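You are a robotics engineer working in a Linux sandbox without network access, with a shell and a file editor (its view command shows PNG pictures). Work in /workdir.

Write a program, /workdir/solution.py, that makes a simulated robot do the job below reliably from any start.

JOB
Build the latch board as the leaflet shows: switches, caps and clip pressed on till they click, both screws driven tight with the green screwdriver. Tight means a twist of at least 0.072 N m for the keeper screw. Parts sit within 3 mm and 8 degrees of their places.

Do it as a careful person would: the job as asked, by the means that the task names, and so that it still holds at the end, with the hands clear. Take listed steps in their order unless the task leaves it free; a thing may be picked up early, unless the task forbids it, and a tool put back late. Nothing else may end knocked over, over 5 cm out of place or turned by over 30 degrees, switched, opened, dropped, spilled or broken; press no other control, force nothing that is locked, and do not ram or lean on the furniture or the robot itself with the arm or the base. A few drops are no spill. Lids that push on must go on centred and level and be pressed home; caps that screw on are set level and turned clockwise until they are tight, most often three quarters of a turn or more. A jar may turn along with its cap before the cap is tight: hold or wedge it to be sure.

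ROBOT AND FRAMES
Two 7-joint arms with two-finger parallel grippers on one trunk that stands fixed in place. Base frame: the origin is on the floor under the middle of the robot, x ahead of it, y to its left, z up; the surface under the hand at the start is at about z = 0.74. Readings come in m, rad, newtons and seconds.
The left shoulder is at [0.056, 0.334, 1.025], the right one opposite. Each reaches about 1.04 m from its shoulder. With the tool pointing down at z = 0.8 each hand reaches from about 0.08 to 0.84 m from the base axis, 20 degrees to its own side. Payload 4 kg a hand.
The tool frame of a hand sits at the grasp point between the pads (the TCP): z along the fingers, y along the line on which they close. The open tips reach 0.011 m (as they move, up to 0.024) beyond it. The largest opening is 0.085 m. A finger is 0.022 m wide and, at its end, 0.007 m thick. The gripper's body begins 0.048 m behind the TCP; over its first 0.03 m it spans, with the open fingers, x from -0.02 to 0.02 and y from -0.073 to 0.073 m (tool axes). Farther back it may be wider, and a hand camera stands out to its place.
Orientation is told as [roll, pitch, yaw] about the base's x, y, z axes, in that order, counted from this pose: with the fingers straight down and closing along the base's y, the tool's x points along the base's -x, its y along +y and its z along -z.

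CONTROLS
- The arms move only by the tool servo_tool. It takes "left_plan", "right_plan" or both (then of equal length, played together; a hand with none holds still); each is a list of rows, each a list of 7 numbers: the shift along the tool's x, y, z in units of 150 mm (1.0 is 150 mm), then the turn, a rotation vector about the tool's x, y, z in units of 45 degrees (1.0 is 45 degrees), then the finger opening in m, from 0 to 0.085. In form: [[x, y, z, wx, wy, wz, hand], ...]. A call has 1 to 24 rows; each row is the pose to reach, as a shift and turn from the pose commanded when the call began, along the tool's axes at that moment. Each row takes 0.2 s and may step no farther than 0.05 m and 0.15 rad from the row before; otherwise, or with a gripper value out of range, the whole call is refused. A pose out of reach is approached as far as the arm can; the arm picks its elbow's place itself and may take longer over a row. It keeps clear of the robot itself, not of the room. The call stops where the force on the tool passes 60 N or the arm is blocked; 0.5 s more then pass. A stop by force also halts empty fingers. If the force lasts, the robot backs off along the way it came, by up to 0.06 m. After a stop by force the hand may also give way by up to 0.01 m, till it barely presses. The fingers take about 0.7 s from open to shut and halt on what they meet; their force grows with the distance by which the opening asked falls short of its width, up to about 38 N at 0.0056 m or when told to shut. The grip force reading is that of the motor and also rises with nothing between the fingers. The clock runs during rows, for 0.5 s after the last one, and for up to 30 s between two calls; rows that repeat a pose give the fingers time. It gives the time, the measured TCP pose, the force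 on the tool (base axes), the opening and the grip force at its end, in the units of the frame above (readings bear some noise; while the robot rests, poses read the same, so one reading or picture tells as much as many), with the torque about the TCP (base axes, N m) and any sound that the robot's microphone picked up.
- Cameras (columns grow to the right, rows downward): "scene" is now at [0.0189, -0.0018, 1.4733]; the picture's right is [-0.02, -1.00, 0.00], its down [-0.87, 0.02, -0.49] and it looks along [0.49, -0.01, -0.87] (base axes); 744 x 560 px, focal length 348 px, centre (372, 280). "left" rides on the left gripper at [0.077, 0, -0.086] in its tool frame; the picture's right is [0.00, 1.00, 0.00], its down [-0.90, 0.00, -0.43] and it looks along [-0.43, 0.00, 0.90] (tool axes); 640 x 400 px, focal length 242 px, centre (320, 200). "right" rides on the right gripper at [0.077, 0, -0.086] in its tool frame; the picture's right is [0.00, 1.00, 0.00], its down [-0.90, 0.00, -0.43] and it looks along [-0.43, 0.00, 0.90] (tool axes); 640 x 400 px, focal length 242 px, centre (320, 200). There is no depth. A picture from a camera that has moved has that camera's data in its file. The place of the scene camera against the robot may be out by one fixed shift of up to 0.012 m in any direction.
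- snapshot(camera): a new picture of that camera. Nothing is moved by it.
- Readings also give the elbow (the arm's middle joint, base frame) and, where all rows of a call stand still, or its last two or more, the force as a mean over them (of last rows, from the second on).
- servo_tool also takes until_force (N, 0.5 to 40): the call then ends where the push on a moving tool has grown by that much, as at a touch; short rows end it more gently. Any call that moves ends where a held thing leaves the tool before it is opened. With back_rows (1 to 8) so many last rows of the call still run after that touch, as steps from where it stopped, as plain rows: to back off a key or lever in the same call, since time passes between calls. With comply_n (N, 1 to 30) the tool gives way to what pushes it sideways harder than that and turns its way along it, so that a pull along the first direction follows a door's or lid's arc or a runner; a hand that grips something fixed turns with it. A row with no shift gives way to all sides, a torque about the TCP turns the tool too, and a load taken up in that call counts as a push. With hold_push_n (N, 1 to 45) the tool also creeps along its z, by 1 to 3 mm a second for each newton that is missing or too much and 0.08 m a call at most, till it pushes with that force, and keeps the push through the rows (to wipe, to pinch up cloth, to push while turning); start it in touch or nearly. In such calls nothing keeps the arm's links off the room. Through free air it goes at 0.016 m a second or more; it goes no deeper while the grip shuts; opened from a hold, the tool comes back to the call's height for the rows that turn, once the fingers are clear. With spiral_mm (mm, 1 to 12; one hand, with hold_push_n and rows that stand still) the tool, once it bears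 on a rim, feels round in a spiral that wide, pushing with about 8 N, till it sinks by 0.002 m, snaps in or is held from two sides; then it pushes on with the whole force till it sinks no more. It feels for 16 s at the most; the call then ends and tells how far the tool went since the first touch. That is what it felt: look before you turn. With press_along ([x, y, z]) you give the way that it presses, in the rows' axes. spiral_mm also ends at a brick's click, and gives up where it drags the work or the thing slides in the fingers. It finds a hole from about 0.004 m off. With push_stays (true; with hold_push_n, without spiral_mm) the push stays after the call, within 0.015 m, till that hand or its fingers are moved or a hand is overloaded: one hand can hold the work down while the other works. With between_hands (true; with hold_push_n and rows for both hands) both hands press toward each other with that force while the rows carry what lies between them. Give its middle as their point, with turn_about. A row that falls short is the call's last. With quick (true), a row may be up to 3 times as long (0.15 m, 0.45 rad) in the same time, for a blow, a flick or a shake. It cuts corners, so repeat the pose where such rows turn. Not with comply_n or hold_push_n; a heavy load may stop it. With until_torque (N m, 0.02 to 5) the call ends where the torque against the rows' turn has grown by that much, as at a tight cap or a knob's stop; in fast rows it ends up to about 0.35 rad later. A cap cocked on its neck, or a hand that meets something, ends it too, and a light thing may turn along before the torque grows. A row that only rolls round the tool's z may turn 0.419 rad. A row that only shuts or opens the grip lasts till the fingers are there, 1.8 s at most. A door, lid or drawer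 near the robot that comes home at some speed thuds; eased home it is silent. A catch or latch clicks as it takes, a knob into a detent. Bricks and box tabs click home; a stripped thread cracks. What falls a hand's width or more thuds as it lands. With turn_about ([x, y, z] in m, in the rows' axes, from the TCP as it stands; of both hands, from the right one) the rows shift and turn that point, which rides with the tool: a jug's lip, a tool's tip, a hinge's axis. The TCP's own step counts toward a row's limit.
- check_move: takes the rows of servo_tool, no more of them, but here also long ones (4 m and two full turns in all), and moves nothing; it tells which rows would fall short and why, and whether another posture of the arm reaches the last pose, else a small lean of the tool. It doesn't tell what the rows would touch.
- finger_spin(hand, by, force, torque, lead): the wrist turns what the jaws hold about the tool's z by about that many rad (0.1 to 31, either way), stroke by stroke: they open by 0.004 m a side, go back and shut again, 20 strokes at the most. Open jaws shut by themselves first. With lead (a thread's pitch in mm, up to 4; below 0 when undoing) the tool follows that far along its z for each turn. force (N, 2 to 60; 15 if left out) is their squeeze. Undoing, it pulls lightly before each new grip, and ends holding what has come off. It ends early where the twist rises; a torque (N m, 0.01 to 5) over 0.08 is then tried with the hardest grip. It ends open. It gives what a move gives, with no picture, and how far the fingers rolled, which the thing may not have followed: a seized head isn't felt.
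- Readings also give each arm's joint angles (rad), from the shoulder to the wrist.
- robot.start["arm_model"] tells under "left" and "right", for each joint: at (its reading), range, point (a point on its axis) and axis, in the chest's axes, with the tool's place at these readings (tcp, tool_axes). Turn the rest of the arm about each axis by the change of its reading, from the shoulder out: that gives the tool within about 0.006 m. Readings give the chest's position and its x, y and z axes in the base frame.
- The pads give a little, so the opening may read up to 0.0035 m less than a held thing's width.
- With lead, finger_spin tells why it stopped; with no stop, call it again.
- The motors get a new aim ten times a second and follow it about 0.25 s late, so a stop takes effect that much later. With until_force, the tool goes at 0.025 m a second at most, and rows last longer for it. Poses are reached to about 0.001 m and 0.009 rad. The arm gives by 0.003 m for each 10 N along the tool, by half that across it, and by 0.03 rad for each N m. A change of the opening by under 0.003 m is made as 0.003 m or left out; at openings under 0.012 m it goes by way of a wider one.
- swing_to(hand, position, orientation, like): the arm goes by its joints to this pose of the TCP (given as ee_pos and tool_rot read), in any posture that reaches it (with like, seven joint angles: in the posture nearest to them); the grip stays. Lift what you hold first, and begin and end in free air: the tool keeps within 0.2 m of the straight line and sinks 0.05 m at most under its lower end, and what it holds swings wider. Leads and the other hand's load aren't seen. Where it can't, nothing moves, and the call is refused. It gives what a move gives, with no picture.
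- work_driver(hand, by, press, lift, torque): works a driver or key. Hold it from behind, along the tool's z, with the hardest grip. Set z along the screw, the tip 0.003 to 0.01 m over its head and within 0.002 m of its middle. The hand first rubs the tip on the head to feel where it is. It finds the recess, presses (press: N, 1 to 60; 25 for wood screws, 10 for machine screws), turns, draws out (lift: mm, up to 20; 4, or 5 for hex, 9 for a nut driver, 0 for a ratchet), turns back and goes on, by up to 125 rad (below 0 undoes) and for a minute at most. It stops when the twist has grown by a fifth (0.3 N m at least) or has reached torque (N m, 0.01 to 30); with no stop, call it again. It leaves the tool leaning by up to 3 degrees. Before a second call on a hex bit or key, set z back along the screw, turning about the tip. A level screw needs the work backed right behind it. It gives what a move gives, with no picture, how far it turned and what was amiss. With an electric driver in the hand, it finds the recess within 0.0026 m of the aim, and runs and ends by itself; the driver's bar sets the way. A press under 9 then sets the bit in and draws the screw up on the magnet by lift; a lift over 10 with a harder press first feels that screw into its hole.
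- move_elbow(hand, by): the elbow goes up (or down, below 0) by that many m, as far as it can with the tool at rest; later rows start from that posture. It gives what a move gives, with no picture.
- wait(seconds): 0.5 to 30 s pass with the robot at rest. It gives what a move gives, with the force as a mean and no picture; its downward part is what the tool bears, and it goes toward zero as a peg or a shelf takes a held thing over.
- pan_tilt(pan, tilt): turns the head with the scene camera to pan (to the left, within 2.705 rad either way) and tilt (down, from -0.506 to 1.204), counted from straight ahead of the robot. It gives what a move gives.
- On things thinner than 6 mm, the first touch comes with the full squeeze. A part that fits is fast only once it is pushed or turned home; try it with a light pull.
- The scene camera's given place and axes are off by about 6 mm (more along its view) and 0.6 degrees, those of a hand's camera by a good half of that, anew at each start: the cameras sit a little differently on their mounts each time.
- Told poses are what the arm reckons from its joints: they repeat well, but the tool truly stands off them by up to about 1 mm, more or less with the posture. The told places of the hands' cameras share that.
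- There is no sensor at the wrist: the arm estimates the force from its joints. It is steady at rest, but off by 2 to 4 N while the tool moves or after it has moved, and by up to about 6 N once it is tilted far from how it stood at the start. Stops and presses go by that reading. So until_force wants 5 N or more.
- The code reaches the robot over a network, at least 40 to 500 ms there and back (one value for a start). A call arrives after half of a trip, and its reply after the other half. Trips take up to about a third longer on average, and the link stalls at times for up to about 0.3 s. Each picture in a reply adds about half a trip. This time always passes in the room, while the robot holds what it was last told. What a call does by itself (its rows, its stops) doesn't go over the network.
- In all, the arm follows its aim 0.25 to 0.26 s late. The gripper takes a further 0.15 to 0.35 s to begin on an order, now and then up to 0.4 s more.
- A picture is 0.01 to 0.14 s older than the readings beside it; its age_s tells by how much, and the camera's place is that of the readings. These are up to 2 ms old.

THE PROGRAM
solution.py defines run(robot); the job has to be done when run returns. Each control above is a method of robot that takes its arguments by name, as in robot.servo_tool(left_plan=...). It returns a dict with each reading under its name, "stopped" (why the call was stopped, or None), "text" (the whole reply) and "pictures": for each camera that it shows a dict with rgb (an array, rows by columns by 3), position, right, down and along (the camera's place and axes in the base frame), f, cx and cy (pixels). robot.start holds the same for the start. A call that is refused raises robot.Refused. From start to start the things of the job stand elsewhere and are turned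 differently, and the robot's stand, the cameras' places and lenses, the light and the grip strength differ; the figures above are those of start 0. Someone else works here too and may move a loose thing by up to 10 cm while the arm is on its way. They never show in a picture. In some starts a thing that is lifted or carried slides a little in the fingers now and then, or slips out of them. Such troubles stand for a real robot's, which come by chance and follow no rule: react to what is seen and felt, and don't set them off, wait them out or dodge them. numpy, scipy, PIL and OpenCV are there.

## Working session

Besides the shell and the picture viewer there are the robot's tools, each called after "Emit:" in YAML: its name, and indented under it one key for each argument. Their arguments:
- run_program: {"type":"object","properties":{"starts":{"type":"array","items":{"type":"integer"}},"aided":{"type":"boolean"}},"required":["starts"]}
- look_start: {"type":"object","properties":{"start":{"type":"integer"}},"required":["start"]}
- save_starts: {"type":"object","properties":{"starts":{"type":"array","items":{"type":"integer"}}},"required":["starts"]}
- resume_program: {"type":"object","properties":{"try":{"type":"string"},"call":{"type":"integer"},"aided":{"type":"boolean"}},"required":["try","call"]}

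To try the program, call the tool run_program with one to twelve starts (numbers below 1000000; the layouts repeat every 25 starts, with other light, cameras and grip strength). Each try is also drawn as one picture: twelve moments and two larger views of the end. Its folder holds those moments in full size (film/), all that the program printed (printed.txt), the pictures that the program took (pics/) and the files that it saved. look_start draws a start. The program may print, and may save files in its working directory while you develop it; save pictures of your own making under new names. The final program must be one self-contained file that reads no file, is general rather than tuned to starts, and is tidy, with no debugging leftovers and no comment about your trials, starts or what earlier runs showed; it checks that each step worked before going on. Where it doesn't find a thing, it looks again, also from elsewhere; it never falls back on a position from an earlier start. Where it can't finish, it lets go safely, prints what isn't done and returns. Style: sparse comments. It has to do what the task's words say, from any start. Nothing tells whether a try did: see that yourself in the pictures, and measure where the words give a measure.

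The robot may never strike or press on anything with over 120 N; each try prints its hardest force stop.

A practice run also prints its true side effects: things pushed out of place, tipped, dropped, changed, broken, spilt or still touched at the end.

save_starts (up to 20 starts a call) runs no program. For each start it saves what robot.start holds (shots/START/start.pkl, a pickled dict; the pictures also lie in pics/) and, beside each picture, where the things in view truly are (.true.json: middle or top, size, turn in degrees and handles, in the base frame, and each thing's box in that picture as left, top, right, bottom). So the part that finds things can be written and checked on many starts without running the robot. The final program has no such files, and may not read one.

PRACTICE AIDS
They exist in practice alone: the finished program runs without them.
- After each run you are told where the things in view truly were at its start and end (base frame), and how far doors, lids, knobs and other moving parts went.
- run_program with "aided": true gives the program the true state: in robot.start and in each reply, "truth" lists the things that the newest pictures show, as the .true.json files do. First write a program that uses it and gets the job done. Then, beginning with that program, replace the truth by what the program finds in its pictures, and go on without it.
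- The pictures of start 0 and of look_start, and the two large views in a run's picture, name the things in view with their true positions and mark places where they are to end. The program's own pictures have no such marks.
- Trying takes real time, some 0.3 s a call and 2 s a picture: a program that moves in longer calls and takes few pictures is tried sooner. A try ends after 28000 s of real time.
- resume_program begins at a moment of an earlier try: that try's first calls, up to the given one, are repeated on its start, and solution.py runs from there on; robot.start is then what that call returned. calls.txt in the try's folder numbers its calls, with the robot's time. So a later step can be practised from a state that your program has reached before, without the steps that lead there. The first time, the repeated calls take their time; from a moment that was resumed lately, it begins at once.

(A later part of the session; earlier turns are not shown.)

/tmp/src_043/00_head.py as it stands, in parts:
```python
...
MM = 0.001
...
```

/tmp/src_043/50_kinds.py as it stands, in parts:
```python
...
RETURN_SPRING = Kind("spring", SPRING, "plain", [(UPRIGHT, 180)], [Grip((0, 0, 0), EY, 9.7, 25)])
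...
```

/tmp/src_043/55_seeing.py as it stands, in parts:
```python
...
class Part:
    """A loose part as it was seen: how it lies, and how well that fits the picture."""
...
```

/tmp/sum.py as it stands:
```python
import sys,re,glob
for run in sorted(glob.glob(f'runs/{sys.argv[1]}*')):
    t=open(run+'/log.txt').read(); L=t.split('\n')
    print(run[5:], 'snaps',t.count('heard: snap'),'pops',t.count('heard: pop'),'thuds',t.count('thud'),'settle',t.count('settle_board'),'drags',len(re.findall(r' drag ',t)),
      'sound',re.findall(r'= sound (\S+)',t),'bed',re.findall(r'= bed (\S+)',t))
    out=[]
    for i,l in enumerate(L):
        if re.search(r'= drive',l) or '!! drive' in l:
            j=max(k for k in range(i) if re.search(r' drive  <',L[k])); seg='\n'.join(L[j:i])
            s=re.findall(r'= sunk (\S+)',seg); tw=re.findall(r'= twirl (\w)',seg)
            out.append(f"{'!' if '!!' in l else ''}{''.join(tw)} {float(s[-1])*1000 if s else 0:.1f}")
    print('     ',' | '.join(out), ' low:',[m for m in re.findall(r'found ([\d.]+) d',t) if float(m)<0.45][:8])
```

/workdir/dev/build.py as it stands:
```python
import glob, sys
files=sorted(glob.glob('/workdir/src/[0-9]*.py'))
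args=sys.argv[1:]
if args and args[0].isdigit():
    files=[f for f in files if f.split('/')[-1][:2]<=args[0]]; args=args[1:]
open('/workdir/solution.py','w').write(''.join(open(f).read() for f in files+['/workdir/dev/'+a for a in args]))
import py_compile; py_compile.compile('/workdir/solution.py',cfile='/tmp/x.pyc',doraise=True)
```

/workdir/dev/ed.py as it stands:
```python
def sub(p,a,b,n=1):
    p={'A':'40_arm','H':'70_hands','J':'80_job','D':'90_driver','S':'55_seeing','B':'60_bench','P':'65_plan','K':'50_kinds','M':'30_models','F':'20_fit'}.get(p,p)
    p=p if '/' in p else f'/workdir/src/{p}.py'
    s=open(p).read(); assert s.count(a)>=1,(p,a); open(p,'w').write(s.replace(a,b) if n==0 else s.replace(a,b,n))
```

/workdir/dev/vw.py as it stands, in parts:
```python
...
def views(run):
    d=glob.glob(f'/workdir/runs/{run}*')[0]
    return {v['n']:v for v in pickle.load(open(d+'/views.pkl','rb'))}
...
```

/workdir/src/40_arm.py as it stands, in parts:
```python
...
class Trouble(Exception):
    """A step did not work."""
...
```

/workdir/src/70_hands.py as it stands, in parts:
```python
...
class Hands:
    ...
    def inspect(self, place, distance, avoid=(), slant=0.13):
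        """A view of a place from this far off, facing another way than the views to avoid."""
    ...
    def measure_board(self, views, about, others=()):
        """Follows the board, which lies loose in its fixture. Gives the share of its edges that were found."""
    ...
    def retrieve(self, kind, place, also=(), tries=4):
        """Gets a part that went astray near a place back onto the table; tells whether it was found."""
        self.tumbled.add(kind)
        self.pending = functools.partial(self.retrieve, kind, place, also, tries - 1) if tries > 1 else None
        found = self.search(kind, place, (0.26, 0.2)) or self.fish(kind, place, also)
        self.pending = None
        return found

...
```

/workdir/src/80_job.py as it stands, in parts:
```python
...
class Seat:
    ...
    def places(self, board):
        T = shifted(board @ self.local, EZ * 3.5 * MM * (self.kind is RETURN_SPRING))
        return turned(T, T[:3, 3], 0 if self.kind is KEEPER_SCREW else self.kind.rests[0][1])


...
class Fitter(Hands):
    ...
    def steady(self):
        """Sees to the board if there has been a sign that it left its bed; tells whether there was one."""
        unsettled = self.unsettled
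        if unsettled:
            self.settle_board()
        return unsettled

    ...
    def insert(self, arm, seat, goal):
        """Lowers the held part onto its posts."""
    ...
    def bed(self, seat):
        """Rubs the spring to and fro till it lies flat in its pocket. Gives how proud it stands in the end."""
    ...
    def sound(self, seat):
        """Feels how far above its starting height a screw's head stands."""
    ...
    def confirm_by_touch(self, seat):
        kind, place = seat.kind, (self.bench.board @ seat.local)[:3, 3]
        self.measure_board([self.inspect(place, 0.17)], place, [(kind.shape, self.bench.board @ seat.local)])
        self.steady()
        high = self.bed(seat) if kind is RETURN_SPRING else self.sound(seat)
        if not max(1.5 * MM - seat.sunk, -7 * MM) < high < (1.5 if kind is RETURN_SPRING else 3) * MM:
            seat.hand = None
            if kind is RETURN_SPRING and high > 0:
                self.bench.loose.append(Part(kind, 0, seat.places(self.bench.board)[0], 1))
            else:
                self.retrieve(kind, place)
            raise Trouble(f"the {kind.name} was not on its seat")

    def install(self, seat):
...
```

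```bash
cd /workdir && n=$(grep -n "= sound" runs/047_start117/log.txt | head -3); echo "$n"; L=$(grep -n "= sound" runs/047_start117/log.txt | sed -n 2p | cut -d: -f1); sed -n "$((L-45)),$((L+14))p" runs/047_start117/log.txt | cut -c1-260; python /tmp/sum.py 047
```

```text
269: 320    710   = sound -0.000765
304: 356    803   = sound 0.00355
 308    680     . l 5 {'until_force': 5} [673.9 133.3 792.9] F [-0.3  1.7  0.9] Mz0.14 w8.8 
 309    682    = thread_bar [673.4 134.1 788.4][ 80.5 -80.2  61.1]
 310    684    . l 5 {'until_force': 6} [672.6 133.9 787.7] F [1.2 0.3 4. ] Mz-0.22 w8.8 
 311    688    . l 3 {'hold_push_n': 5, 'spiral_mm': 3} [671.6 134.3 787.7] F [1.3 0.8 2. ] Mz-0.30 w8.8 the left tool went since the first touch: [-0.0011, 0.0002, -0.0001] | stopped in row 3 (left hand): it sank and bears again, or is held from two sides
 313    692   inspect  [673.1 114.2 774.2] 0.17
 315    696   = inspect pic315
 315    696   = measure_board (pic315) found 0.725 d[-1.5  0.5 -0.3] r[ 0.  -0.   0.2]
 315    696   sound  <screw -94,30>
 319    708     . l 8 {'until_force': 6} [671.9 115.  801.6] F [0.5 0.6 2.5] Mz0.09 w0.0 stopped in row 7 (left hand): FORCE
 319    708    = touch -0.000765
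 320    710   = sound -0.000765
 320    710  install  <screw 94,30>
 320    710   align_bar  <keeper bar 0,30>
 320    710    inspect  [671.9  20.7 760.9] 0.19 ()
 322    714    = inspect pic322
 322    714    = measure_board (pic322) found 0.662 d[ 0.5 -0.5 -0.4] r[ 0.   0.  -0.1]
 322    714    = find_bar pic322 [0.4 0.3 0.8][-1.9 -0.2 -0.1] 0.75
 322    714   take  screw ..
 322    714    = find (<screw r0 [ 771.6 -117.7] yaw-80 s0.89>)
 322    714    = plan <T L w8/20 lean49 roll0 st0.7 ->0 g[-8.  0. 22.]>
 324    720    = approach <screw r0 [ 772.9 -119.2] yaw-80 s0.81>
 324    720    pick  <screw r0 [ 772.9 -119.2] yaw-80 s0.81> <T L w8/20 lean49 roll0 st0.7 ->0 g[-8.  0. 22.]>
 326    726     . l 6 {'until_force': 6} [ 772.3 -115.8  763.8] F [0.2 0.9 1.5] Mz0.03 w19.6 stopped in row 6 (left hand): FORCE
 328    730    lay_down  L [493.   99.1 744.3][ 100.6   27.  -117.8] 0
 330    736     . l 6 {'until_force': 6} [500.3 103.7 764.4] F [-0.2 -0.3  2.5] Mz-0.16 w8.8 stopped in row 6 (left hand): FORCE
 333    741    = find (<screw r0 [498.1 102. ] yaw-150 s0.81>)
 333    741    = plan <T R w8/20 lean1 roll0 st0.3 ->-1 g[-6.5  0.  20.9]>
 336    750    = approach <screw r0 [500.1 103.3] yaw-154 s0.95>
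 336    750    pick  <screw r0 [500.1 103.3] yaw-154 s0.95> <T R w8/20 lean1 roll0 st0.2 ->-1 g[-6.5  0.  20.9]>
 338    756     . r 6 {'until_force': 6} [486.3  96.4 764.7] F [ 0.8 -0.6  2.8] Mz-0.01 w19.9 stopped in row 6 (right hand): FORCE
 340    759   = take <T R w8/20 lean1 roll0 st0.2 ->-1 g[-6.5  0.  20.9]>
 340    759   insert  R <screw 94,30> [672.4 -73.8 773.4][ 0.   0.1 90.1]
 342    764    = measure_hold pic342 ok True d[0.7 0.3 0.1] r[-0.   0.3 -0.7]
 342    764    = measure_board (pic342) found 0.616 d[ 1.   0.5 -0.1] r[-0.  -0.  -0.2]
 342    764    thread_bar  R <screw 94,30> pic342 [673.2 -92.9 785.4][-77.2 -76.1 -63.7]
 344    769     . r 5 {'until_force': 5} [673.1 -94.2 790.7] F [ 2.9 -1.5  0.5] Mz0.50 w8.8 
 345    771    = thread_bar [673.2 -92.9 785.4][-77.2 -76.1 -63.7]
 346    773    . r 5 {'until_force': 6} [673.8 -92.8 786.4] F [ 5.  -1.5  2.7] Mz0.74 w8.8 stopped in row 5 (right hand): FORCE
 347    783    . r 3 {'hold_push_n': 5, 'spiral_mm': 3} [673.5 -92.4 786.2] F [ 5.  -3.1  2.7] Mz0.91 w8.8 the right tool went since the first touch: [-0.0002, 0.0005, -0.0001] | stopped in row 3 (right hand): it sank and bears again, or is held from two sides
 349    786   inspect  [673.3 -73.3 773.2] 0.17
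 351    791   = inspect pic351
 351    791   = measure_board (pic351) found 0.696 d[ 0.3 -0.2  0.5] r[0.  0.  0.3]
 351    791   sound  <screw 94,30>
 355    802     . r 8 {'until_force': 6} [673.1 -73.2 805.7] F [0.3 0.9 1.1] Mz-0.10 w0.0 stopped in row 4 (right hand): FORCE
 355    802    = touch 0.00355
 356    803   = sound 0.00355
 356    803   retrieve  screw [673.3 -73.3 773.2]
 356    803    search  screw [673.3 -73.3 773.2] (0.26 0.2)
 356    803     inspect  [673.3 -73.3 773.2] 0.26 ()
 358    806     = inspect pic358
 358    806     inspect  [673.3 -73.3 773.2] 0.2 (pic358)
 362    818     = inspect pic362
 362    818    = search False
 362    818    fish  screw [673.3 -73.3 773.2] ()
 362    818     inspect  [673.3 -73.3 773.2] 0.22 () 0.5
 365    829     = inspect pic365
 365    829     inspect  [673.3 -73.3 773.2] 0.22 (pic365) 0.5
 368    838     = inspect pic368
 368    838     inspect  [673.3 -73.3 773.2] 0.22 (pic365 pic368) 0.5
 370    843     = inspect pic370
047_start112 snaps 8 pops 0 thuds 0 settle 1 drags 0 sound ['-0.000471', '-0.000865'] bed ['-0.00117', '-0.000722']
      FFFFFFFFTTT 8.1 | FFFFFFFFTTT 7.5  low: []
047_start113 snaps 8 pops 0 thuds 0 settle 1 drags 0 sound ['6.92e-05', '-0.000457'] bed ['-0.00086', '-0.000463']
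      !FFFFFF 8.1 | FFTTT 8.9 | FFFFFTFFFTTT 7.1  low: []
047_start114 snaps 8 pops 0 thuds 0 settle 1 drags 0 sound ['-0.000592', '-0.000341'] bed ['-0.000722', '-0.000437']
      FFFFFTFFTFFTTT 8.3 | FFFFFFFFFTTT 8.7  low: []
047_start115 snaps 8 pops 0 thuds 0 settle 1 drags 0 sound ['-0.000722', '-9.96e-05'] bed ['-0.000671', '-0.000622']
      ! 0.0 | ! 0.0 | FFFFFFFFTTT 9.1 | FFFTFFTFFFTTT 8.2  low: []
047_start116 snaps 8 pops 0 thuds 0 settle 1 drags 1 sound ['-0.000366', '-0.000798'] bed ['-0.000932', '-0.000465']
      ! 0.0 | ! 0.0 | FFFFFFFFTTT 9.6 | FFFFFFFFTTT 8.4  low: []
047_start117 snaps 8 pops 0 thuds 0 settle 0 drags 2 sound ['-0.000765', '0.00355'] bed ['-0.000887']
        low: []
047_start118 snaps 8 pops 0 thuds 0 settle 1 drags 0 sound ['-0.000182', '-0.00056'] bed ['-0.000529', '-0.000709']
      FFFFFFFFTTT 9.4 | FFFFFFFFTTT 7.2  low: []
047_start119 snaps 8 pops 0 thuds 0 settle 1 drags 0 sound ['0.000855', '-0.000423'] bed ['-0.000817', '-0.000987']
      FFFFFFFFTTT 9.1 | !FFFFFFF 9.0 | FTTT 7.9  low: []
047_start120 snaps 8 pops 0 thuds 0 settle 1 drags 0 sound ['6.49e-05', '-0.000126'] bed ['-0.000673', '-0.00103']
      FFFFFFFFTTT 9.7 | FFFFFFFFTTT 8.7  low: []
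047_start121 snaps 8 pops 0 thuds 0 settle 1 drags 0 sound ['-0.000709', '-0.000607'] bed ['-0.00101', '-0.000503']
      FFFFFFFFTTT 9.0 | FFFFFFFFTTT 7.0  low: []
047_start122 snaps 8 pops 0 thuds 0 settle 1 drags 0 sound ['-3.54e-05', '-0.000338'] bed ['-0.00059', '-0.000332']
      FFFFFFFFTTT 10.0 | FFFFFFFFTTT 10.0  low: []
047_start123 snaps 8 pops 0 thuds 0 settle 1 drags 0 sound ['-0.000538', '-0.000576'] bed ['-0.00116', '-0.000698']
      FFFFFFFFTTT 8.9 | FFFFFFFFTTT 7.2  low: []
```

```bash
cd /workdir && python - <<'EOF'
import sys; sys.path.insert(0,'dev')
from ed import sub
sub('J','''        kind, place = seat.kind, (self.bench.board @ seat.local)[:3, 3]
        self.measure_board([self.inspect(place, 0.17)], place, [(kind.shape, self.bench.board @ seat.local)])
        self.steady()
        high = self.bed(seat) if kind is RETURN_SPRING else self.sound(seat)
        if not max(1.5 * MM - seat.sunk, -7 * MM) < high < (1.5 if kind is RETURN_SPRING else 3) * MM:
            seat.hand = None
            if kind is RETURN_SPRING and high > 0:
                self.bench.loose.append(Part(kind, 0, seat.places(self.bench.board)[0], 1))
            else:
                self.retrieve(kind, place)
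            raise Trouble(f"the {kind.name} was not on its seat")
''','''        kind, views = seat.kind, []
        for _ in range(2):
            P = self.bench.board @ seat.local
            views.append(self.inspect(P[:3, 3], 0.17, views))
            self.measure_board(views[-1:], P[:3, 3], [(kind.shape, P)])
            self.steady()
            high = self.bed(seat) if kind is RETURN_SPRING else self.sound(seat)
            if max(1.5 * MM - seat.sunk, -7 * MM) < high < (1.5 if kind is RETURN_SPRING else 3) * MM:
                return
        hand, seat.hand = seat.hand, None
        if kind is RETURN_SPRING and high > 0:
            self.bench.loose.append(Part(kind, 0, seat.places(self.bench.board)[0], 1))
        elif not self.retrieve(kind, P[:3, 3]) and high > 0:
            seat.hand = hand
            return print(f"the {kind.name} stands high in its hole")
        raise Trouble(f"the {kind.name} was not on its seat")
''')
EOF
ls runs/047_start118; head -c 1500 runs/047_start118/calls.txt; echo; tail -5 runs/047_start118/calls.txt | cut -c1-400; cat src/00_head.py src/50_kinds.py
```

```text
calls.txt
film
film.png
joints.pkl
log.txt
pics
printed.txt
solution.py
views.pkl
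1 0.1 s snapshot
2 3.4 s servo_tool
3 6.5 s servo_tool
4 8.6 s servo_tool
5 8.8 s snapshot
6 11.2 s servo_tool
7 11.4 s snapshot
8 14.0 s servo_tool
9 14.2 s snapshot
10 17.0 s servo_tool
11 17.2 s snapshot
12 20.4 s snapshot
13 22.8 s servo_tool
14 23.0 s snapshot
15 25.4 s servo_tool
16 25.6 s snapshot
17 28.4 s servo_tool
18 28.6 s snapshot
19 31.0 s servo_tool
20 31.2 s snapshot
21 33.6 s servo_tool
22 33.9 s snapshot
23 37.8 s servo_tool
24 40.9 s servo_tool
25 43.0 s servo_tool
26 43.2 s snapshot
27 45.6 s servo_tool
28 45.8 s snapshot
29 48.0 s servo_tool
30 48.2 s snapshot
31 50.6 s servo_tool
32 50.8 s snapshot
33 54.1 s snapshot
34 56.5 s servo_tool
35 56.7 s snapshot
36 59.1 s servo_tool
37 59.3 s snapshot
38 62.1 s servo_tool
39 62.3 s snapshot
40 64.7 s servo_tool
41 64.9 s snapshot
42 67.3 s servo_tool
43 67.5 s snapshot
44 83.5 s servo_tool
45 86.2 s servo_tool
46 86.4 s snapshot
47 88.6 s servo_tool
48 90.3 s servo_tool
49 91.8 s servo_tool
50 93.1 s servo_tool
51 98.4 s servo_tool
52 98.6 s snapshot
53 99.9 s servo_tool
54 101.8 s servo_tool
55 103.5 s servo_tool
56 104.6 s servo_tool
57 104.8 s snapshot
58 106.4 s servo_tool
59 107.7 s servo_tool
60 109.5 s servo_tool
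61 111.8 s servo_tool
62 113.7 s servo_tool
63 115.0 s servo_tool
64 115.2 s snapshot
65 120.0 s servo_tool
66 120.2 s snapshot
67 122.4 s servo_tool
68 124.3 s servo_tool
69 125.8 s servo_tool
70 127.1 s servo_tool
71 130.4 s servo_tool
72 130.6 s snapshot
73 131.9 s servo_tool
74 133.4 s serv
637 1396.0 s servo_tool
638 1398.0 s servo_tool
639 1399.1 s servo_tool
640 1404.6 s servo_tool
641 1406.7 s servo_tool
"""Builds the latch board: finds the parts, seats them in the leaflet's order and drives the two screws."""
import contextlib
import functools
import itertools

import cv2
import numpy as np
from scipy import ndimage
from scipy.spatial import ConvexHull
from scipy.spatial.transform import Rotation

MM = 0.001
DEG = np.pi / 180
EX, EY, EZ = np.eye(3)


# ---------------------------------------------------------------- poses (4 x 4 matrices)

def pose(p=(0, 0, 0), R=None):
    T = np.eye(4)
    T[:3, 3] = p
    if R is not None:
        T[:3, :3] = R
    return T


def rot(vector):
    return Rotation.from_rotvec(np.asarray(vector, float)).as_matrix()


def rotvec(R):
    return Rotation.from_matrix(R[:3, :3]).as_rotvec()


def turn(axis, angle):
    return pose(R=rot(np.asarray(axis, float) * angle))


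def inv(T):
    return pose(-T[:3, :3].T @ T[:3, 3], T[:3, :3].T)


def apply(T, points):
    return np.asarray(points) @ T[:3, :3].T + T[:3, 3]


def shifted(T, d):
    return pose(T[:3, 3] + d, T[:3, :3])


def unit(v):
    v = np.asarray(v, float)
    return v / np.maximum(np.linalg.norm(v, axis=-1, keepdims=True), 1e-12)


def wrap(angle):
    return (angle + np.pi) % (2 * np.pi) - np.pi


def dist(a, b):
    return float(np.linalg.norm(np.asarray(a) - b))


# ---------------------------------------------------------------- kinds of parts

# Colours as (log red / green, log blue / green), less those of the mat.
TINTS = {"mat": (0, 0), "plain": (0.16, 0.12), "red": (0.98, 0.02), "orange": (0.66, -0.45), "wood": (0.39, -0.27),
         "yellow": (0.34, -0.84), "blue": (-0.17, 0.55), "green": (-0.45, -0.36)}
UPRIGHT, UPSIDE_DOWN, ON_EDGE, ON_END = np.eye(4), turn(EX, np.pi), turn(EX, -np.pi / 2), turn(EY, np.pi / 2)


class Grip:
    """A way to pinch a part, in mm. lean: how far (degrees) the hand may lean if it is to seat the part from
    this grip; None if the grip only serves to lay the part down another way."""

    def __init__(self, point, axis, width, lean=None):
        self.point, self.axis, self.width, self.lean = np.array(point) * MM, axis, width * MM, lean


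class Kind:
    """rests: the ways it can lie, each with the turn after which it looks the same again. It is seated from
    the first of them, and the first `usual` are the likely ones."""

    def __init__(self, name, shape, tint, rests, grips, usual=1):
        self.name, self.shape, self.tint, self.grips, self.usual = name, shape, tint, grips, usual
        self.rests = []
        for T, period in rests:
            corners = apply(T, shape.corners)
            low, high = corners.min(0), corners.max(0)
            self.rests.append((pose(-np.r_[(low + high)[:2] / 2, low[2]]) @ T, period * DEG))
        self.middle = (shape.corners.min(0) + shape.corners.max(0)) / 2
        self.radius = float(np.linalg.norm(shape.corners - self.middle, axis=1).max())
        self.skin = np.vstack([solid.skin(1.5 * MM) for solid in shape.solids])
        self.volume = sum(ConvexHull(solid.corners).volume for solid in shape.solids)

    def lying(self, rest, x, y, yaw):
        return pose([x, y, TABLE], rot(EZ * yaw)) @ self.rests[rest][0]


def switch_kind(name, tint):
    return Kind(name, SWITCH, tint, [(UPRIGHT, 360), (UPSIDE_DOWN, 360), (ON_EDGE, 360), (inv(ON_END), 360)],
                [Grip((6.5, 0, 5), EY, 17.2, 30), Grip((0, 0, 5), EZ, 10)])


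BLACK_SWITCH, GREY_SWITCH = switch_kind("black switch", "plain"), switch_kind("grey switch", "plain")
RED_SWITCH = switch_kind("red switch", "red")
CAM_LEVER = Kind("cam lever", LEVER, "orange", [(UPRIGHT, 360), (UPSIDE_DOWN, 360), (ON_EDGE @ UPSIDE_DOWN, 360)],
                 [Grip((-12.5, 2, 4.4), EX, 41, 25), Grip((0, 0, 4.4), EY, 16), Grip((-14, 0, 4.4), EZ, 8.8)])
LATCH_SLIDE = Kind("latch slide", SLIDE, "plain", [(UPRIGHT, 360), (UPSIDE_DOWN, 360), (ON_EDGE, 360)],
                   [Grip((x, 0, 4.5), EY, 16, 30) for x in (0, -20, 15)] + [Grip((0, 0, 4.5), EZ, 9)])
PUSH_CAP = Kind("cap", CAP, "blue", [(UPRIGHT, 0), (ON_END, 360), (UPSIDE_DOWN, 0)], [Grip((0, 0, 5), EY, 14, 25)])
WIRE_CLIP = Kind("clip", CLIP, "green", [(UPRIGHT, 180), (ON_END, 360), (ON_EDGE, 360), (UPSIDE_DOWN, 180)],
                 [Grip((0, 0, 9), EX, 14, 25), Grip((0, 0, 9), EY, 14)], usual=3)
RETURN_SPRING = Kind("spring", SPRING, "plain", [(UPRIGHT, 180)], [Grip((0, 0, 0), EY, 9.7, 25)])
KEEPER_BAR = Kind("keeper bar", BAR, "yellow", [(UPRIGHT, 180), (ON_EDGE, 180)],
                  [Grip((x, 0, 4), EY, 12.4, 30) for x in (0, -30, 30)] + [Grip((x, 0, 4), EY, 12.4) for x in (-60, 60)]
                  + [Grip((0, 0, 4), EZ, 8)])
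KEEPER_SCREW = Kind("screw", SCREW, "plain", [(turn(EY, 81 * DEG), 360), (UPSIDE_DOWN, 0)], [Grip((0, 0, 2), EY, 8, 7)])
SCREWDRIVER = Kind("screwdriver", DRIVER, "green", [(turn(EY, 4 * DEG), 360)],
                   [Grip((-6, 0, 0), EY, 25, 12), Grip((-6, 0, 7), EY, 25)]
                   + [Grip((x, 0, z), EY, 32) for x in (-50, -70) for z in (0, 7)])
KINDS = (BLACK_SWITCH, RED_SWITCH, GREY_SWITCH, CAM_LEVER, LATCH_SLIDE, PUSH_CAP, WIRE_CLIP, RETURN_SPRING, KEEPER_BAR,
         KEEPER_SCREW, SCREWDRIVER)
SHINY = (KEEPER_SCREW, RETURN_SPRING)
TERMINALS = np.array([(x, y, 6) for x in (18, 20, 22) for y in (-4, 4)]) * MM
```

```bash
cd /workdir && cat src/55_seeing.py src/65_plan.py
```

```text
# ---------------------------------------------------------------- telling the parts in a picture

BARE, OWN, ALIKE, HIDDEN = range(4)
ON_TABLE = slack([3, 3, 0.01], [0.01, 0.01, 5])


def log_colours(view):
    logs = np.log(cv2.GaussianBlur(view.rgb, (0, 0), 0.7) + 3)
    return logs[..., ::2] - logs[..., 1:2], logs.mean(2)


def mat_colour(view, guess=(-0.13, -0.19), radii=(0.2, 0.12, 0.06)):
    colour = log_colours(view)[0][::4, ::4][view.blind[::4, ::4] == 0]
    for radius in radii:
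        near = np.linalg.norm(colour - guess, axis=1) < radius
        guess = np.median(colour[near], 0) if near.sum() > 200 else guess
    return guess


def table_end(view, side):
    """How far to this side the mat shows in the head's picture. A wall may stand there."""
    x, y = np.meshgrid(np.arange(0.35, 0.95, 0.01), np.arange(0, 0.85, 0.005))
    uv = view.pixels(np.dstack([x, side * y, np.full(x.shape, TABLE)])).astype(np.float32)
    colour = cv2.remap(log_colours(view)[0], uv[..., 0], uv[..., 1], cv2.INTER_NEAREST)
    mat = np.linalg.norm(colour - np.median(colour[(x < 0.55) & (y < 0.35)], 0), axis=2) < 0.1
    return float(y[(mat & view.shows(uv)).mean(1) > 0.25].max(initial=0.6))


def grown(mask, by=1):
    return cv2.dilate(mask.astype(np.uint8), np.ones((2 * by + 1,) * 2, np.uint8)) > 0


def tinted(view, names):
    return np.isin(view.tint, [list(TINTS).index(name) for name in names.split()])


def classify(view, mat):
    """Gives the view, for each pixel, `tint` (an index into TINTS), `shade` (log brightness over the mat's),
    `taken` (not the mat), `pale` (a trace of grey), `lime` (green in full light), `green` and `dark`."""
    colour, bright = log_colours(view)
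    colour = colour - mat_colour(view, mat, (0.06, 0.05)).astype(np.float32)
    bare = ((np.linalg.norm(colour, axis=2) < 0.07) & (view.blind == 0)).astype(np.float32)
    small = [cv2.GaussianBlur(cv2.resize(k, None, fx=0.125, fy=0.125, interpolation=cv2.INTER_AREA), (0, 0), 2.5)
             for k in (bright * bare, bare)]
    usual = float(np.sum(bright * bare) / max(bare.sum(), 1))
    view.shade = bright - cv2.resize((small[0] + 0.01 * usual) / (small[1] + 0.01), bright.shape[::-1])
    view.tint = np.argmin([np.sum((colour - np.float32(t)) ** 2, 2) for t in TINTS.values()], 0).astype(np.uint8)
    rough = cv2.morphologyEx(bright, cv2.MORPH_GRADIENT, np.ones((3, 3), np.uint8))
    coloured = grown(view.tint > 1, 2)
    view.tint[(view.tint == 0) & ((view.shade < -0.7) | (view.shade > 0.3) | (rough > 0.36))] = 1
    view.taken = (view.tint > 0) & (view.blind == 0)
    view.tint[(view.tint == 1) & coloured] = 0
    view.pale = (colour @ unit(TINTS["plain"]) > 0.055) & ~coloured
    view.lime = (colour @ unit(TINTS["green"]) > 0.06) & (view.shade > 0.12)
    view.green = (colour @ unit(TINTS["green"]) > 0.15) & (colour[..., 0] < -0.05)
    view.dark = (colour.min(2) > -0.05) & (view.shade < 0)
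    return view


def region(view, kind):
    """The pixels that have this kind's colours, with small gaps closed."""
    mask = tinted(view, kind.tint)
    if kind is CAM_LEVER:
        mask |= grown(mask) & tinted(view, "wood")
    if kind in SHINY:
        mask |= view.pale & grown(mask, 3)
    if kind is WIRE_CLIP:
        mask |= view.lime & grown(mask, 20)
    size = max(int(0.0035 * view.f / (view.eye[2] - TABLE)) | 1, 3) if kind in SHINY else 3
    return closed(mask & (view.blind == 0), size)


def closed(mask, size):
    brush = cv2.getStructuringElement(cv2.MORPH_ELLIPSE, (size, size))
    return ndimage.binary_fill_holes(cv2.morphologyEx(mask.astype(np.uint8), cv2.MORPH_CLOSE, brush))


def odd_pixels(view, floor):
    """The pixels that differ from the plain surface that most of this mask shows."""
    colour, bright = log_colours(view)
    rough = cv2.morphologyEx(bright, cv2.MORPH_GRADIENT, np.ones((3, 3), np.uint8))
    off = np.linalg.norm(colour - np.median(colour[floor], 0), axis=2)
    return (np.hypot(off / 0.1, (bright - np.median(bright[floor])) / 0.55) > 1) | (rough > 0.3)


def overlap(view, shape, T, crop, corner):
    """How well a silhouette matches the blob in a crop with this top left corner, and the silhouette's middle."""
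    canvas = np.zeros(crop.shape, np.uint8)
    uv = np.rint((np.clip(view.pixels(apply(T, shape.corners)), -4000, 4000) - corner) * 16).astype(np.int32)
    for solid in np.split(uv, shape.ends):
        cv2.fillConvexPoly(canvas, cv2.convexHull(solid), 1, cv2.LINE_8, 4)
    m, n = cv2.moments(canvas), np.bincount(crop[canvas > 0], minlength=4)
    share = (n[OWN] + n[ALIKE]) / (n[BARE] + n[ALIKE] + 0.3 * n[HIDDEN] + np.count_nonzero(crop == OWN))
    return share, np.array([m["m10"], m["m01"]]) / max(m["m00"], 1) + corner


def brass_share(view, points):
    uv = view.pixels(points)[None].astype(np.float32)
    brass = grown(tinted(view, "orange wood yellow")).astype(np.float32)
    return float(cv2.remap(brass, uv[..., 0], uv[..., 1], cv2.INTER_NEAREST).mean())


class Part:
    """A loose part as it was seen: how it lies, and how well that fits the picture."""

    def __init__(self, kind, rest, T, score):
        self.kind, self.rest, self.T, self.score = kind, rest, T, score

    @property
    def place(self):
        return apply(self.T, self.kind.middle)

    @property
    def propped(self):
        """Whether it lies on something other than the table."""
        return np.abs(self.T[2] - self.kind.lying(self.rest, 0, 0, 0)[2]) @ [0.1, 0.1, 0.1, 1] > MM


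def lengthwise(view, kind, T, others=()):
    """Moves the bar along itself till its ends and holes match, which its long edges leave open."""
    if kind is not KEEPER_BAR:
        return T
    fits = [fit(BAR_ENDS, T @ at(x, 0), [view], slack([2, 0.3, 0.05], 0.03), T[:3, :3], others, (3, 2, 1.5)) for x in range(-18, 19, 2)]
    P, found = max(fits, key=lambda f: f[1] * min(len(visible_edges(BAR_ENDS, f[0], view, others)) / 30, 1))
    return P if found > 0.35 else T


def faced(view, part):
    """Turns the reading of a cap or a switch over if the face toward the camera belies it.

    A cap has a dark hole underneath, and a switch has a white label on top.
    """
    kind, sight = part.kind, unit(apply(inv(part.T), view.eye))[2]
    if kind.shape not in (CAP, SWITCH) or abs(sight) < 0.3:
        return part

    def shades(spots):
        uv = view.pixels(apply(part.T, level(spots, 10 * (sight > 0)) * MM))
        return ndimage.map_coordinates(view.shade, uv.T[::-1], order=1, mode="nearest")
    if kind is PUSH_CAP:
        top = np.median(shades(oval(0, 0, 5))) - np.median(shades(oval(0, 0, 1.2))) < 0.3
    else:
        label = np.percentile(shades(np.mgrid[-8:8.1:0.5, -3:3.1:0.5].reshape(2, -1).T), [10, 90])
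        top = np.ptp(label) > (0.16 if kind is GREY_SWITCH else 0.32)
    T = part.T @ at(0, 0, 10) @ UPSIDE_DOWN
    rests = [k for k, (rest, _) in enumerate(kind.rests) if rest[2, :3] @ T[2, :3] > 0.9]
    if top == (sight > 0) or not rests:
        return part
    return Part(kind, rests[0], fit(kind.shape, T, [view], ON_TABLE, reaches=(4, 3, 2, 1.5))[0], part.score)


def match(view, kind, crop, corner, rests):
    """The pose in which a part of this kind explains a blob best."""
    pixels = np.argwhere(crop == OWN)[:, ::-1] + corner
    spot = view.ground(pixels.mean(0), TABLE + 0.005)
    spread_out = view.ground(pixels, spot[2]) - spot
    axis = np.linalg.svd(spread_out, full_matrices=False)[2][0]
    low, high = np.percentile(spread_out @ axis, [0.5, 99.5])
    long = kind.radius > 0.05
    slides = (0, low + kind.radius, high - kind.radius) if long and high - low < 1.9 * kind.radius else (0,)

    def centred(rest, yaw, slide=0):
        T = kind.lying(rest, *spot[:2], yaw)
        T = shifted(T, spot + slide * axis - view.ground(overlap(view, kind.shape, T, crop, corner)[1], spot[2]))
        return overlap(view, kind.shape, T, crop, corner)[0], rest, yaw, T
    tried = []
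    for rest, slide in itertools.product(rests, slides):
        yaws = np.arange(0, max(kind.rests[rest][1], 1e-3), np.pi if long else 12 * DEG) + np.arctan2(axis[1], axis[0])
        row = [centred(rest, yaw, slide) for yaw in yaws]
        tried += [r for k, r in enumerate(row) if len(row) < 3 or r[0] >= max(row[k - 1][0], row[(k + 1) % len(row)][0])]
    tried.sort(key=lambda r: -r[0])
    best, shade = None, np.median(view.shade[pixels[:, 1], pixels[:, 0]])
    for share, rest, yaw, T in (r for r in tried[:5] if r[0] > max(0.4, tried[0][0] - 0.15)):
        if kind in SHINY:
            share, _, _, T = max((centred(rest, yaw + a * DEG) for a in range(-8, 9, 2)), key=lambda r: r[0])
            score = share + (0.15 if kind is RETURN_SPRING else 0.08)
        else:
            T, found = fit(kind.shape, T, [view], ON_TABLE, reaches=(4, 3, 2, 1.5))
            score = 0.6 * overlap(view, kind.shape, T, crop, corner)[0] + 0.6 * found
        if kind.shape is SWITCH:
            score += 0.2 * brass_share(view, apply(T, TERMINALS)) - 0.1
        if kind in (BLACK_SWITCH, GREY_SWITCH):
            score -= np.clip((shade + 0.3) * (1 if kind is BLACK_SWITCH else -1), 0, 0.3)
        score -= 0.05 * (rest >= kind.usual)
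        if best is None or score > best.score:
            best = Part(kind, rest, T, score)
    return faced(view, best) if best and len(rests) > 1 else best


def sightings(view, kind, hidden, near=None, within=1.0, any_rest=False):
    """The blobs in a view that look like a part of this kind, the best first."""
    hidden = np.pad(hidden[2:-2, 2:-2] | (view.blind[2:-2, 2:-2] > 0), 2, constant_values=True)
    labels, _ = ndimage.label(region(view, kind) & ~hidden, np.ones((3, 3)))
    coded = np.pad(np.where(hidden, HIDDEN, ALIKE * (labels > 0)).astype(np.uint8), 400, constant_values=HIDDEN)
    found = []
    for label, (rows, columns) in enumerate(ndimage.find_objects(labels), 1):
        pixels = np.argwhere(labels[rows, columns] == label)[:, ::-1] + [columns.start, rows.start]
        spot = view.ground(pixels.mean(0), TABLE + 0.005)
        if len(pixels) < 12 or near is not None and dist(spot[:2], near[:2]) > within or dist(spot, view.eye) > 0.5:
            continue
        span = cv2.minEnclosingCircle(view.ground(pixels, spot[2])[:, :2].astype(np.float32) / MM)[1] * MM
        cut = not all(view.shows(pixels + d).all() for d in ((0, 2), (0, -2), (2, 0), (-2, 0)))
        if cut and kind.radius < 0.05 or not 0.5 * kind.radius < span < 1.2 * kind.radius + 0.003:
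            continue
        uv = view.pixels(apply(kind.lying(0, *spot[:2], 0), kind.shape.corners))
        margin = int(min(0.6 * np.ptp(uv, axis=0).max() + 3, 400))
        corner, end = pixels.min(0) - margin, pixels.max(0) + margin
        crop = coded[corner[1] + 400:end[1] + 401, corner[0] + 400:end[0] + 401].copy()
        crop[tuple((pixels - corner).T[::-1])] = OWN
        seen = match(view, kind, crop, corner, range(len(kind.rests) if any_rest else kind.usual))
        found += [seen] if seen else []
    return sorted(found, key=lambda s: -s.score)


def driver_sightings(view, hidden):
    """The screwdriver, told by its two green ends with the dark grip between them. It may lie on other things."""
    green = ndimage.binary_opening(view.green & ~hidden & (view.blind == 0))
    labels, count = ndimage.label(grown(green, 2))
    blobs = sorted((np.argwhere(green & (labels == k + 1))[:, ::-1] for k in range(count)), key=len)[-6:]
    found = []
    for ends in itertools.permutations([blob.mean(0) for blob in blobs], 2):
        back, front = view.ground(ends, TABLE + 0.022)
        u, v = np.rint(np.linspace(*ends, 20)[4:-4]).astype(int).T
        if 0.06 < dist(back, front) < 0.125 and view.dark[v, u].mean() > 0.6:
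            for lift in (0, 0.012, 0.027):
                back, front = view.ground(ends, TABLE + 0.02 + lift)
                T = SCREWDRIVER.lying(0, 0, 0, np.arctan2(*(front - back)[1::-1]))
                T = shifted(T, np.r_[((back + front) / 2 - apply(T, -45 * MM * EX))[:2], lift])
                part = track(view, Part(SCREWDRIVER, 0, T, 0))
                part.score -= 0.05 * (lift > 0)
                found.append(part)
    return sorted(found, key=lambda s: -s.score)[:1]


def track(view, part):
    """Finds a part by its edges alone, if it lies about as it was last seen."""
    starts = [shifted(part.T, np.array([x, y, 0]) * MM) for x, y in oval(0, 0, 3, 5)]
    freedom, axes = ON_TABLE, np.eye(3)
    if part.kind is SCREWDRIVER:
        starts += [shifted(part.T, unit(part.T[:3, 0] * [1, 1, 0]) * x * MM) for x in (-12, -7, 7, 12)]
        if part.propped:
            freedom, axes = slack(3, [0.01, 3, 5]), part.T[:3, :3]
    T, found = max((fit(part.kind.shape, T, [view], freedom, axes, reaches=(6, 4, 3, 2, 1.5)) for T in starts),
                   key=lambda f: f[1])
    return Part(part.kind, part.rest, T, 0.6 * (found + colour_share(view, part.kind, T)))


def colour_share(view, kind, T):
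    """How much of a part in this pose would show in its own colours."""
    if kind is not SCREWDRIVER:
        body = (view.cover(kind.shape, T) > 0) & (view.blind == 0)
        return np.count_nonzero(region(view, kind)[body]) / (body.sum() + 20)
    eye, hits = unit(apply(inv(T), view.eye) * [0, 1, 1]), []
    for x0, x1, r, mask in ((-89, -83, 13, view.green), (-72, -24, 15, view.dark), (-13, 3, 12, view.green)):
        uv = view.pixels(apply(T, np.array([x * EX + r * rot(EX * a) @ eye for x in np.linspace(x0, x1, 4) for a in (-0.7, 0, 0.7)]) * MM))
        hits += list(mask[tuple(np.rint(uv[view.shows(uv)]).astype(int).T[::-1])])
    return sum(hits) / (len(hits) + 1)


def looks_like(view, kind, T):
    """Whether what shows at this pose on the board has the part's colour or its shade."""
    cover = view.cover(kind.shape, T) > 0
    body, ring = (mask & (view.blind == 0) for mask in (~grown(~cover, 2), grown(cover, 8) & ~cover))
    if not body.any():
        return False
    dark = np.median(view.shade[body]) < np.percentile(view.shade[ring], 75) - 0.17
    return dark if kind.tint == "plain" else region(view, kind)[body].mean() > 0.4 or dark and kind is WIRE_CLIP


# ---------------------------------------------------------------- choosing grasps

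CLEAR = 0.8 * MM
RELEASE = 6 * MM
SEAT = -1
RELAY_COST = 3.0


@functools.lru_cache(None)
def faces(kind, grip):
    """Points (from the grip's own) where both pads can bear, and points where the part is too wide for them."""
    grid = (np.indices((41, 41)).reshape(2, -1).T - 20) * MM @ np.array([e for e in (EX, EY, EZ) if not e @ grip.axis])

    def inside(reach):
        return [kind.shape.depth(grip.point + grid + s * reach * grip.axis) > 0 for s in (1, -1)]
    return grid[np.all(inside(grip.width / 2 - 0.6 * MM), 0)], grid[np.any(inside(grip.width / 2 + MM), 0)]


def bite(kind, grip, R, floors):
    """The tool's pose on the part with the most pad on it and the tips clear of the floors, and that area."""
    x, z, side = R[:, 0], R[:, 2], np.arange(-8, 8.1, 0.5) * MM
    deep = np.min([(apply(F, grip.point)[2] - CLEAR - PAD * abs(F[2, :3] @ x) - side * (F[2, :3] @ x)) / -(F[2, :3] @ z)
                   for F in floors] + [np.full(len(side), 0.012)], 0)
    bearing, wide = (np.minimum(PAD - np.abs(points @ x + side[:, None]), deep[:, None] - points @ z)
                     for points in faces(kind, grip))
    area = np.clip(bearing / (3 * MM), 0, 1).sum(1) * np.all(wide < -1.5 * MM, 1)
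    k = np.argmax(area * (1 - 15 * np.abs(side)))
    return pose(grip.point - side[k] * x + (deep[k] - tip_depth(grip.width)) * z, R), area[k]


@functools.lru_cache(None)
def grasps(kind, source, target, drop=0):
    """The grasps that can take a part from one rest to another or to its seat: grips, tool poses and costs.

    drop: how many mm above its new rest the part is let go, where the fingers can't get lower.
    """
    standing = pose([0, 0, 4 * MM]) if kind is KEEPER_SCREW else kind.rests[0][0]
    floors = kind.rests[source][0], standing if target == SEAT else at(0, 0, drop) @ kind.rests[target][0]
    found = []
    for grip, sign, angle in itertools.product(kind.grips, (1, -1), np.arange(0, 360, 5) * DEG):
        y = sign * grip.axis
        z = rot(y * angle) @ (EX if grip.axis is EZ else -EZ)
        leans = np.array([np.arccos(np.clip(-F[2, :3] @ z, -1, 1)) / DEG for F in floors])
        limits = (grip.lean or -1, 80 if kind is KEEPER_SCREW else grip.lean or -1) if target == SEAT else (60, 60)
        R = np.c_[np.cross(y, z), y, z]
        if kind is SCREWDRIVER and target == SEAT and R[0, 0] < 0:
            continue
        if np.all(leans < np.add(limits, 0.1)) and all(abs(F[2, :3] @ y) < 0.01 for F in floors):
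            G, area = bite(kind, grip, R, floors)
            share = area / np.count_nonzero(np.abs(faces(kind, grip)[0] @ R[:, 0]) < PAD)
            camera = min(apply(F @ G, gripper(0).solids[3].corners)[:, 2].min() for F in floors)
            if share > (0.25 if drop else 0.12) and (target == SEAT or camera > 3 * MM):
                cost = 0.4 * (leans[0] / 30) ** 2 + 0.6 * (1 - share) + 8 * dist(grip.point, kind.middle) + drop / 4
                found.append((grip, G, cost))
    if not found and target not in (source, SEAT) and drop < 14:
        return grasps(kind, source, target, drop + 2)
    return [f[0] for f in found], np.reshape([f[1] for f in found], (-1, 4, 4)), np.array([f[2] for f in found])


def above_table(T, opening):
    """The tool's pose, raised if the fingertips would be in the table."""
    return shifted(T, EZ * max(TABLE + CLEAR - apply(T, gripper_skin(round(opening / MM))[0])[:, 2].min(), 0))


def turned(T, about, period):
    """A pose and those that look the same when it is turned about the vertical."""
    return np.array([pose(about, rot(EZ * a)) @ pose(-about) @ T for a in np.arange(0, 359 * DEG, period or 15 * DEG)])


def effort(arms, places, G):
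    """What each grasp costs each arm at each place of the part: [place, arm, grasp]."""
    strain = np.stack([arm.strain(places[:, None] @ G) for arm in arms], 1)
    return np.where(strain < 1, 1.2 * strain ** 2, np.inf)


def tipped(T, roll, opening):
    """The tool tipped sideways about its fingertips, for more reach, with the lower finger as high as before."""
    tips = pose([0, 0, tip_depth(opening)])
    return pose(EZ * abs(np.sin(roll)) * (opening / 2 + 0.0065)) @ T @ tips @ turn(EX, roll) @ inv(tips)


class Transfer:
    """One pick and place: the part goes from `start` to `goal`, where it lies in `rest`. G is the grasp."""

    def __init__(self, arm, grip, G, opening, roll, start, goal, rest):
        self.arm, self.grip, self.G, self.opening, self.roll = arm, grip, G, opening, roll
        self.start, self.goal, self.rest = start, goal, rest

    @property
    def tool(self):
        return tipped(self.start @ self.G, self.roll, self.opening)


def likeness(tools, others):
    """To how many of the other poses each of these is near."""
    return sum(np.exp(-np.sum(((tools - T) * [4, 4, 4, 30]) ** 2, (-1, -2)) / 2) for T in others)


def plan(bench, arms, part, seats, last=None):
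    """The first transfer on the easiest way to one of the seats, by way of a free spot if need be.

    last: the arm that has to make the last transfer.
    """
    kind, relief, spot = part.kind, bench.relief(part), bench.free_spot(part.kind, part)
    places = {r: np.array([kind.lying(r, *spot[:2], a) for a in np.arange(0, 360, 15) * DEG]) for r in range(len(kind.rests))}
    places[SEAT] = np.array(seats)
    starts = turned(part.T, part.place, kind.rests[part.rest][1])

    @functools.lru_cache(None)
    def arrival(source, target):
        grips, G, cost = grasps(kind, source, target)
        cost = effort(arms, places[target], G) + cost
        if target == SEAT:
            cost[:, [last not in (None, arm) for arm in arms]] = np.inf
            if kind is KEEPER_SCREW:  # from beyond the bar's end, where the hand stays clear of the bar
                inward = unit(apply(bench.board, BAR_SEAT[:3, 3]) - seats[0][:3, 3])
                cost += np.where((places[SEAT][:, None, None] @ G)[..., :3, 2] @ inward > 0.6, 0, np.inf)
            for p, g in np.argwhere(np.isfinite(cost).any(1)):
                if relief.room(places[SEAT][p] @ G[g], grips[g].width + RELEASE) < -0.6 * MM:
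                    cost[p, :, g] = np.inf
        return cost
    pairs = [(a, b) for a in places for b in places if a != SEAT and (b != SEAT or a == 0) and len(grasps(kind, a, b)[0])]
    steps = {(a, b): (effort(arms, places[a], grasps(kind, a, b)[1])[:, None] + arrival(a, b)).min((2, 3)) for a, b in pairs}
    left = {r: np.full(len(places[r]), 0 if r == SEAT else np.inf) for r in places}
    for a, b in pairs * 4:
        left[a] = np.minimum(left[a], RELAY_COST + (steps[a, b] + left[b]).min(1))
    options = []
    for target, roll in itertools.product([b for a, b in pairs if a == part.rest], (0, 6, -6, 12, -12)):
        if not roll or target == part.rest and kind not in SHINY:
            onward = arrival(part.rest, target) + left[target][:, None, None]
            G = tipped(grasps(kind, part.rest, target)[1], roll * DEG, 0)
            first = effort(arms, starts, G) + onward.min(0) + abs(roll) / 6
            first += 1.5 * likeness(starts[:, None, None] @ G, bench.failed)
            options += [(first[s, k, g] + extra, target, roll * DEG, s, k, g, gap * MM, onward[:, k, g])
                        for s, k, g in np.argwhere(np.isfinite(first))
                        for gap, extra in ((12, abs(roll)), (8, 0.3), (5, 1))]
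    for cost, target, roll, s, k, g, gap, onward in sorted(options, key=lambda o: o[0]):
        grip, G = (v[g] for v in grasps(kind, part.rest, target)[:2])
        transfer = Transfer(arms[k], grip, G, grip.width + gap, roll, starts[s], None, target)
        if min(relief.room(transfer.tool, grip.width + w) for w in (gap, 0)) > -MM:
            for p in np.argsort(onward)[:4]:
                T = above_table(places[target][p] @ G, grip.width)
                if np.isfinite(onward[p]) and relief.room(T, grip.width + RELEASE) > -0.6 * MM:
                    transfer.goal = places[target][p]
                    return transfer
    return None


def plan_shove(bench, arms, part, seats):
    """A stroke of the shut fingers that frees a hemmed-in part or topples one that stands: the arm and its poses."""
    relief, corners = bench.relief(part), apply(part.T, part.kind.shape.points)
    size = np.ptp(apply(part.kind.rests[part.rest][0], part.kind.shape.corners), axis=0)
    stands = part.rest > 0 and size[2] > 1.4 * size[:2].min()
    floor = apply(part.T, part.kind.shape.solids[0].corners)[:, 2].max() - 3 * MM if stands else TABLE
    tips = np.vstack([gripper(0).solids[k].rings[-1] for k in (5, 9)])
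    options = []
    for heading, length in itertools.product(np.arange(0, 360, 15) * DEG, (0.025, 0.045)):
        way = rot(EZ * heading) @ EX
        under = [np.mean(relief.fine[relief.index(corners + d * way)] > TABLE + MM) for d in np.arange(0, length + 0.011, 0.005)]
        if under[-1] > 0 or np.diff(under).max() > 0.02 or stands and way @ part.T[:3, 2] > abs(part.T[2, 2]) - 0.98:
            continue
        behind = part.place + way * (((corners - part.place) @ way).min() - 3 * MM)
        for arm, quarter, pitch in itertools.product(arms, range(4), (0, -15, 15, -30, 30)):
            R = facing(heading + quarter * np.pi / 2, pitch * DEG)
            ends = tips @ R.T
            low = ends[ends[:, 2] < ends[:, 2].min() + 4 * MM]
            start = pose(behind - low.mean(0) - way * ((low - low.mean(0)) @ way).max(), R)
            if arm.strain(start) < 0.9:
                poses = [shifted(start, d * way) for d in np.arange(0, length + 0.004, 0.005)]
                poses = [shifted(T, EZ * max(MM - relief.room(T, 0), floor - T[2, 3] - ends[:, 2].min())) for T in poses]
                poses[0][2, 3] = max(T[2, 3] for T in poses[:2])
                hold = corners[:, 2].max() - max(T[2, 3] for T in poses) - ends[:, 2].min()
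                if hold > 1.5 * MM:
                    options.append((-min(hold, 0.006) / 0.003 + 20 * length + abs(pitch) / 60, heading, length, arm, poses))
    tried = set()
    for _, heading, length, arm, poses in sorted(options, key=lambda o: o[0]):
        if (heading, length) not in tried:
            tried.add((heading, length))
            T, part.T = part.T, shifted(part.T, rot(EZ * heading) @ EX * length)
            if stands or plan(bench, arms, part, seats):
                return arm, poses
            part.T = T
    return None


def plan_pinch(bench, arms, kind, P):
    """A pinch across a part in any pose, with nothing else between the fingers: the arm, its pose and its opening."""
    points, middle = apply(P, kind.skin), apply(P, kind.skin.mean(0))
    relief, options = bench.relief(clutter=False), []
    slides = np.array([0, -6, 6, -10, 10, -14, 14] if kind.radius < 0.05 else [0, -12, 12, -24, 24, -36, 36]) * MM
    heading = P[:3, np.argmin(np.abs(P[2, :2]) + [0, 0.5])]
    for yaw, pitch, slide in itertools.product(range(0, 360, 15), (0, -20, 20, -40, 40), slides):
        R = facing(np.arctan2(heading[1], heading[0]) + yaw * DEG, pitch * DEG)
        local = (points - middle) @ R
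        local = local[np.abs(local[:, 0] - slide) < PAD + MM]
        if len(local) < 8 or np.ptp(local[:, 1]) > 0.045:
            continue
        low, high = local[:, 1].min(), local[:, 1].max()
        width, sides = high - low, (local[local[:, 1] < low + MM], local[local[:, 1] > high - MM])
        T = pose(middle + R @ [slide, (low + high) / 2, max(s[:, 2].mean() for s in sides) + 6 * MM - tip_depth(width)], R)
        arm = min(arms, key=lambda a: a.strain(T))
        if arm.strain(T) > 0.9:
            continue
        skew = max(max(a[:, k].min() - b[:, k].max() for a, b in (sides, sides[::-1]) for k in (0, 2)), 0) / width
        cost = 30 * width + 3 * skew + abs(slide / slides[-1]) / 2 + abs(pitch) / 50 + arm.strain(T) / 2
        shut = min(relief.room(T, opening) for opening in np.linspace(width, 0.4 * width, 4))
        for gap, extra in ((10, 0), (6, 0.2), (3, 0.6)):
            G = shifted(T, EZ * max(CLEAR - min(shut, relief.room(T, width + gap * MM)), 0))
            pads = [apply(inv(G), middle + s @ R.T) for s in sides]
            held = min(np.minimum(tip_depth(width) - p[:, 2], PAD - np.abs(p[:, 0])).max() for p in pads)
            if held > MM and skew < 0.6:
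                cost_here = cost + extra + 4 * MM / min(held, 6 * MM) + 1.5 * likeness(G, bench.failed)
                options.append((cost_here, arm, G, width + gap * MM))
    return min(options, key=lambda o: o[0])[1:] if options else None
```

```bash
cd /workdir && python dev/build.py trace.py && python -c "import ast;ast.parse(open('solution.py').read())" && cp -r src /tmp/src_048
```

```text
(no output)
```

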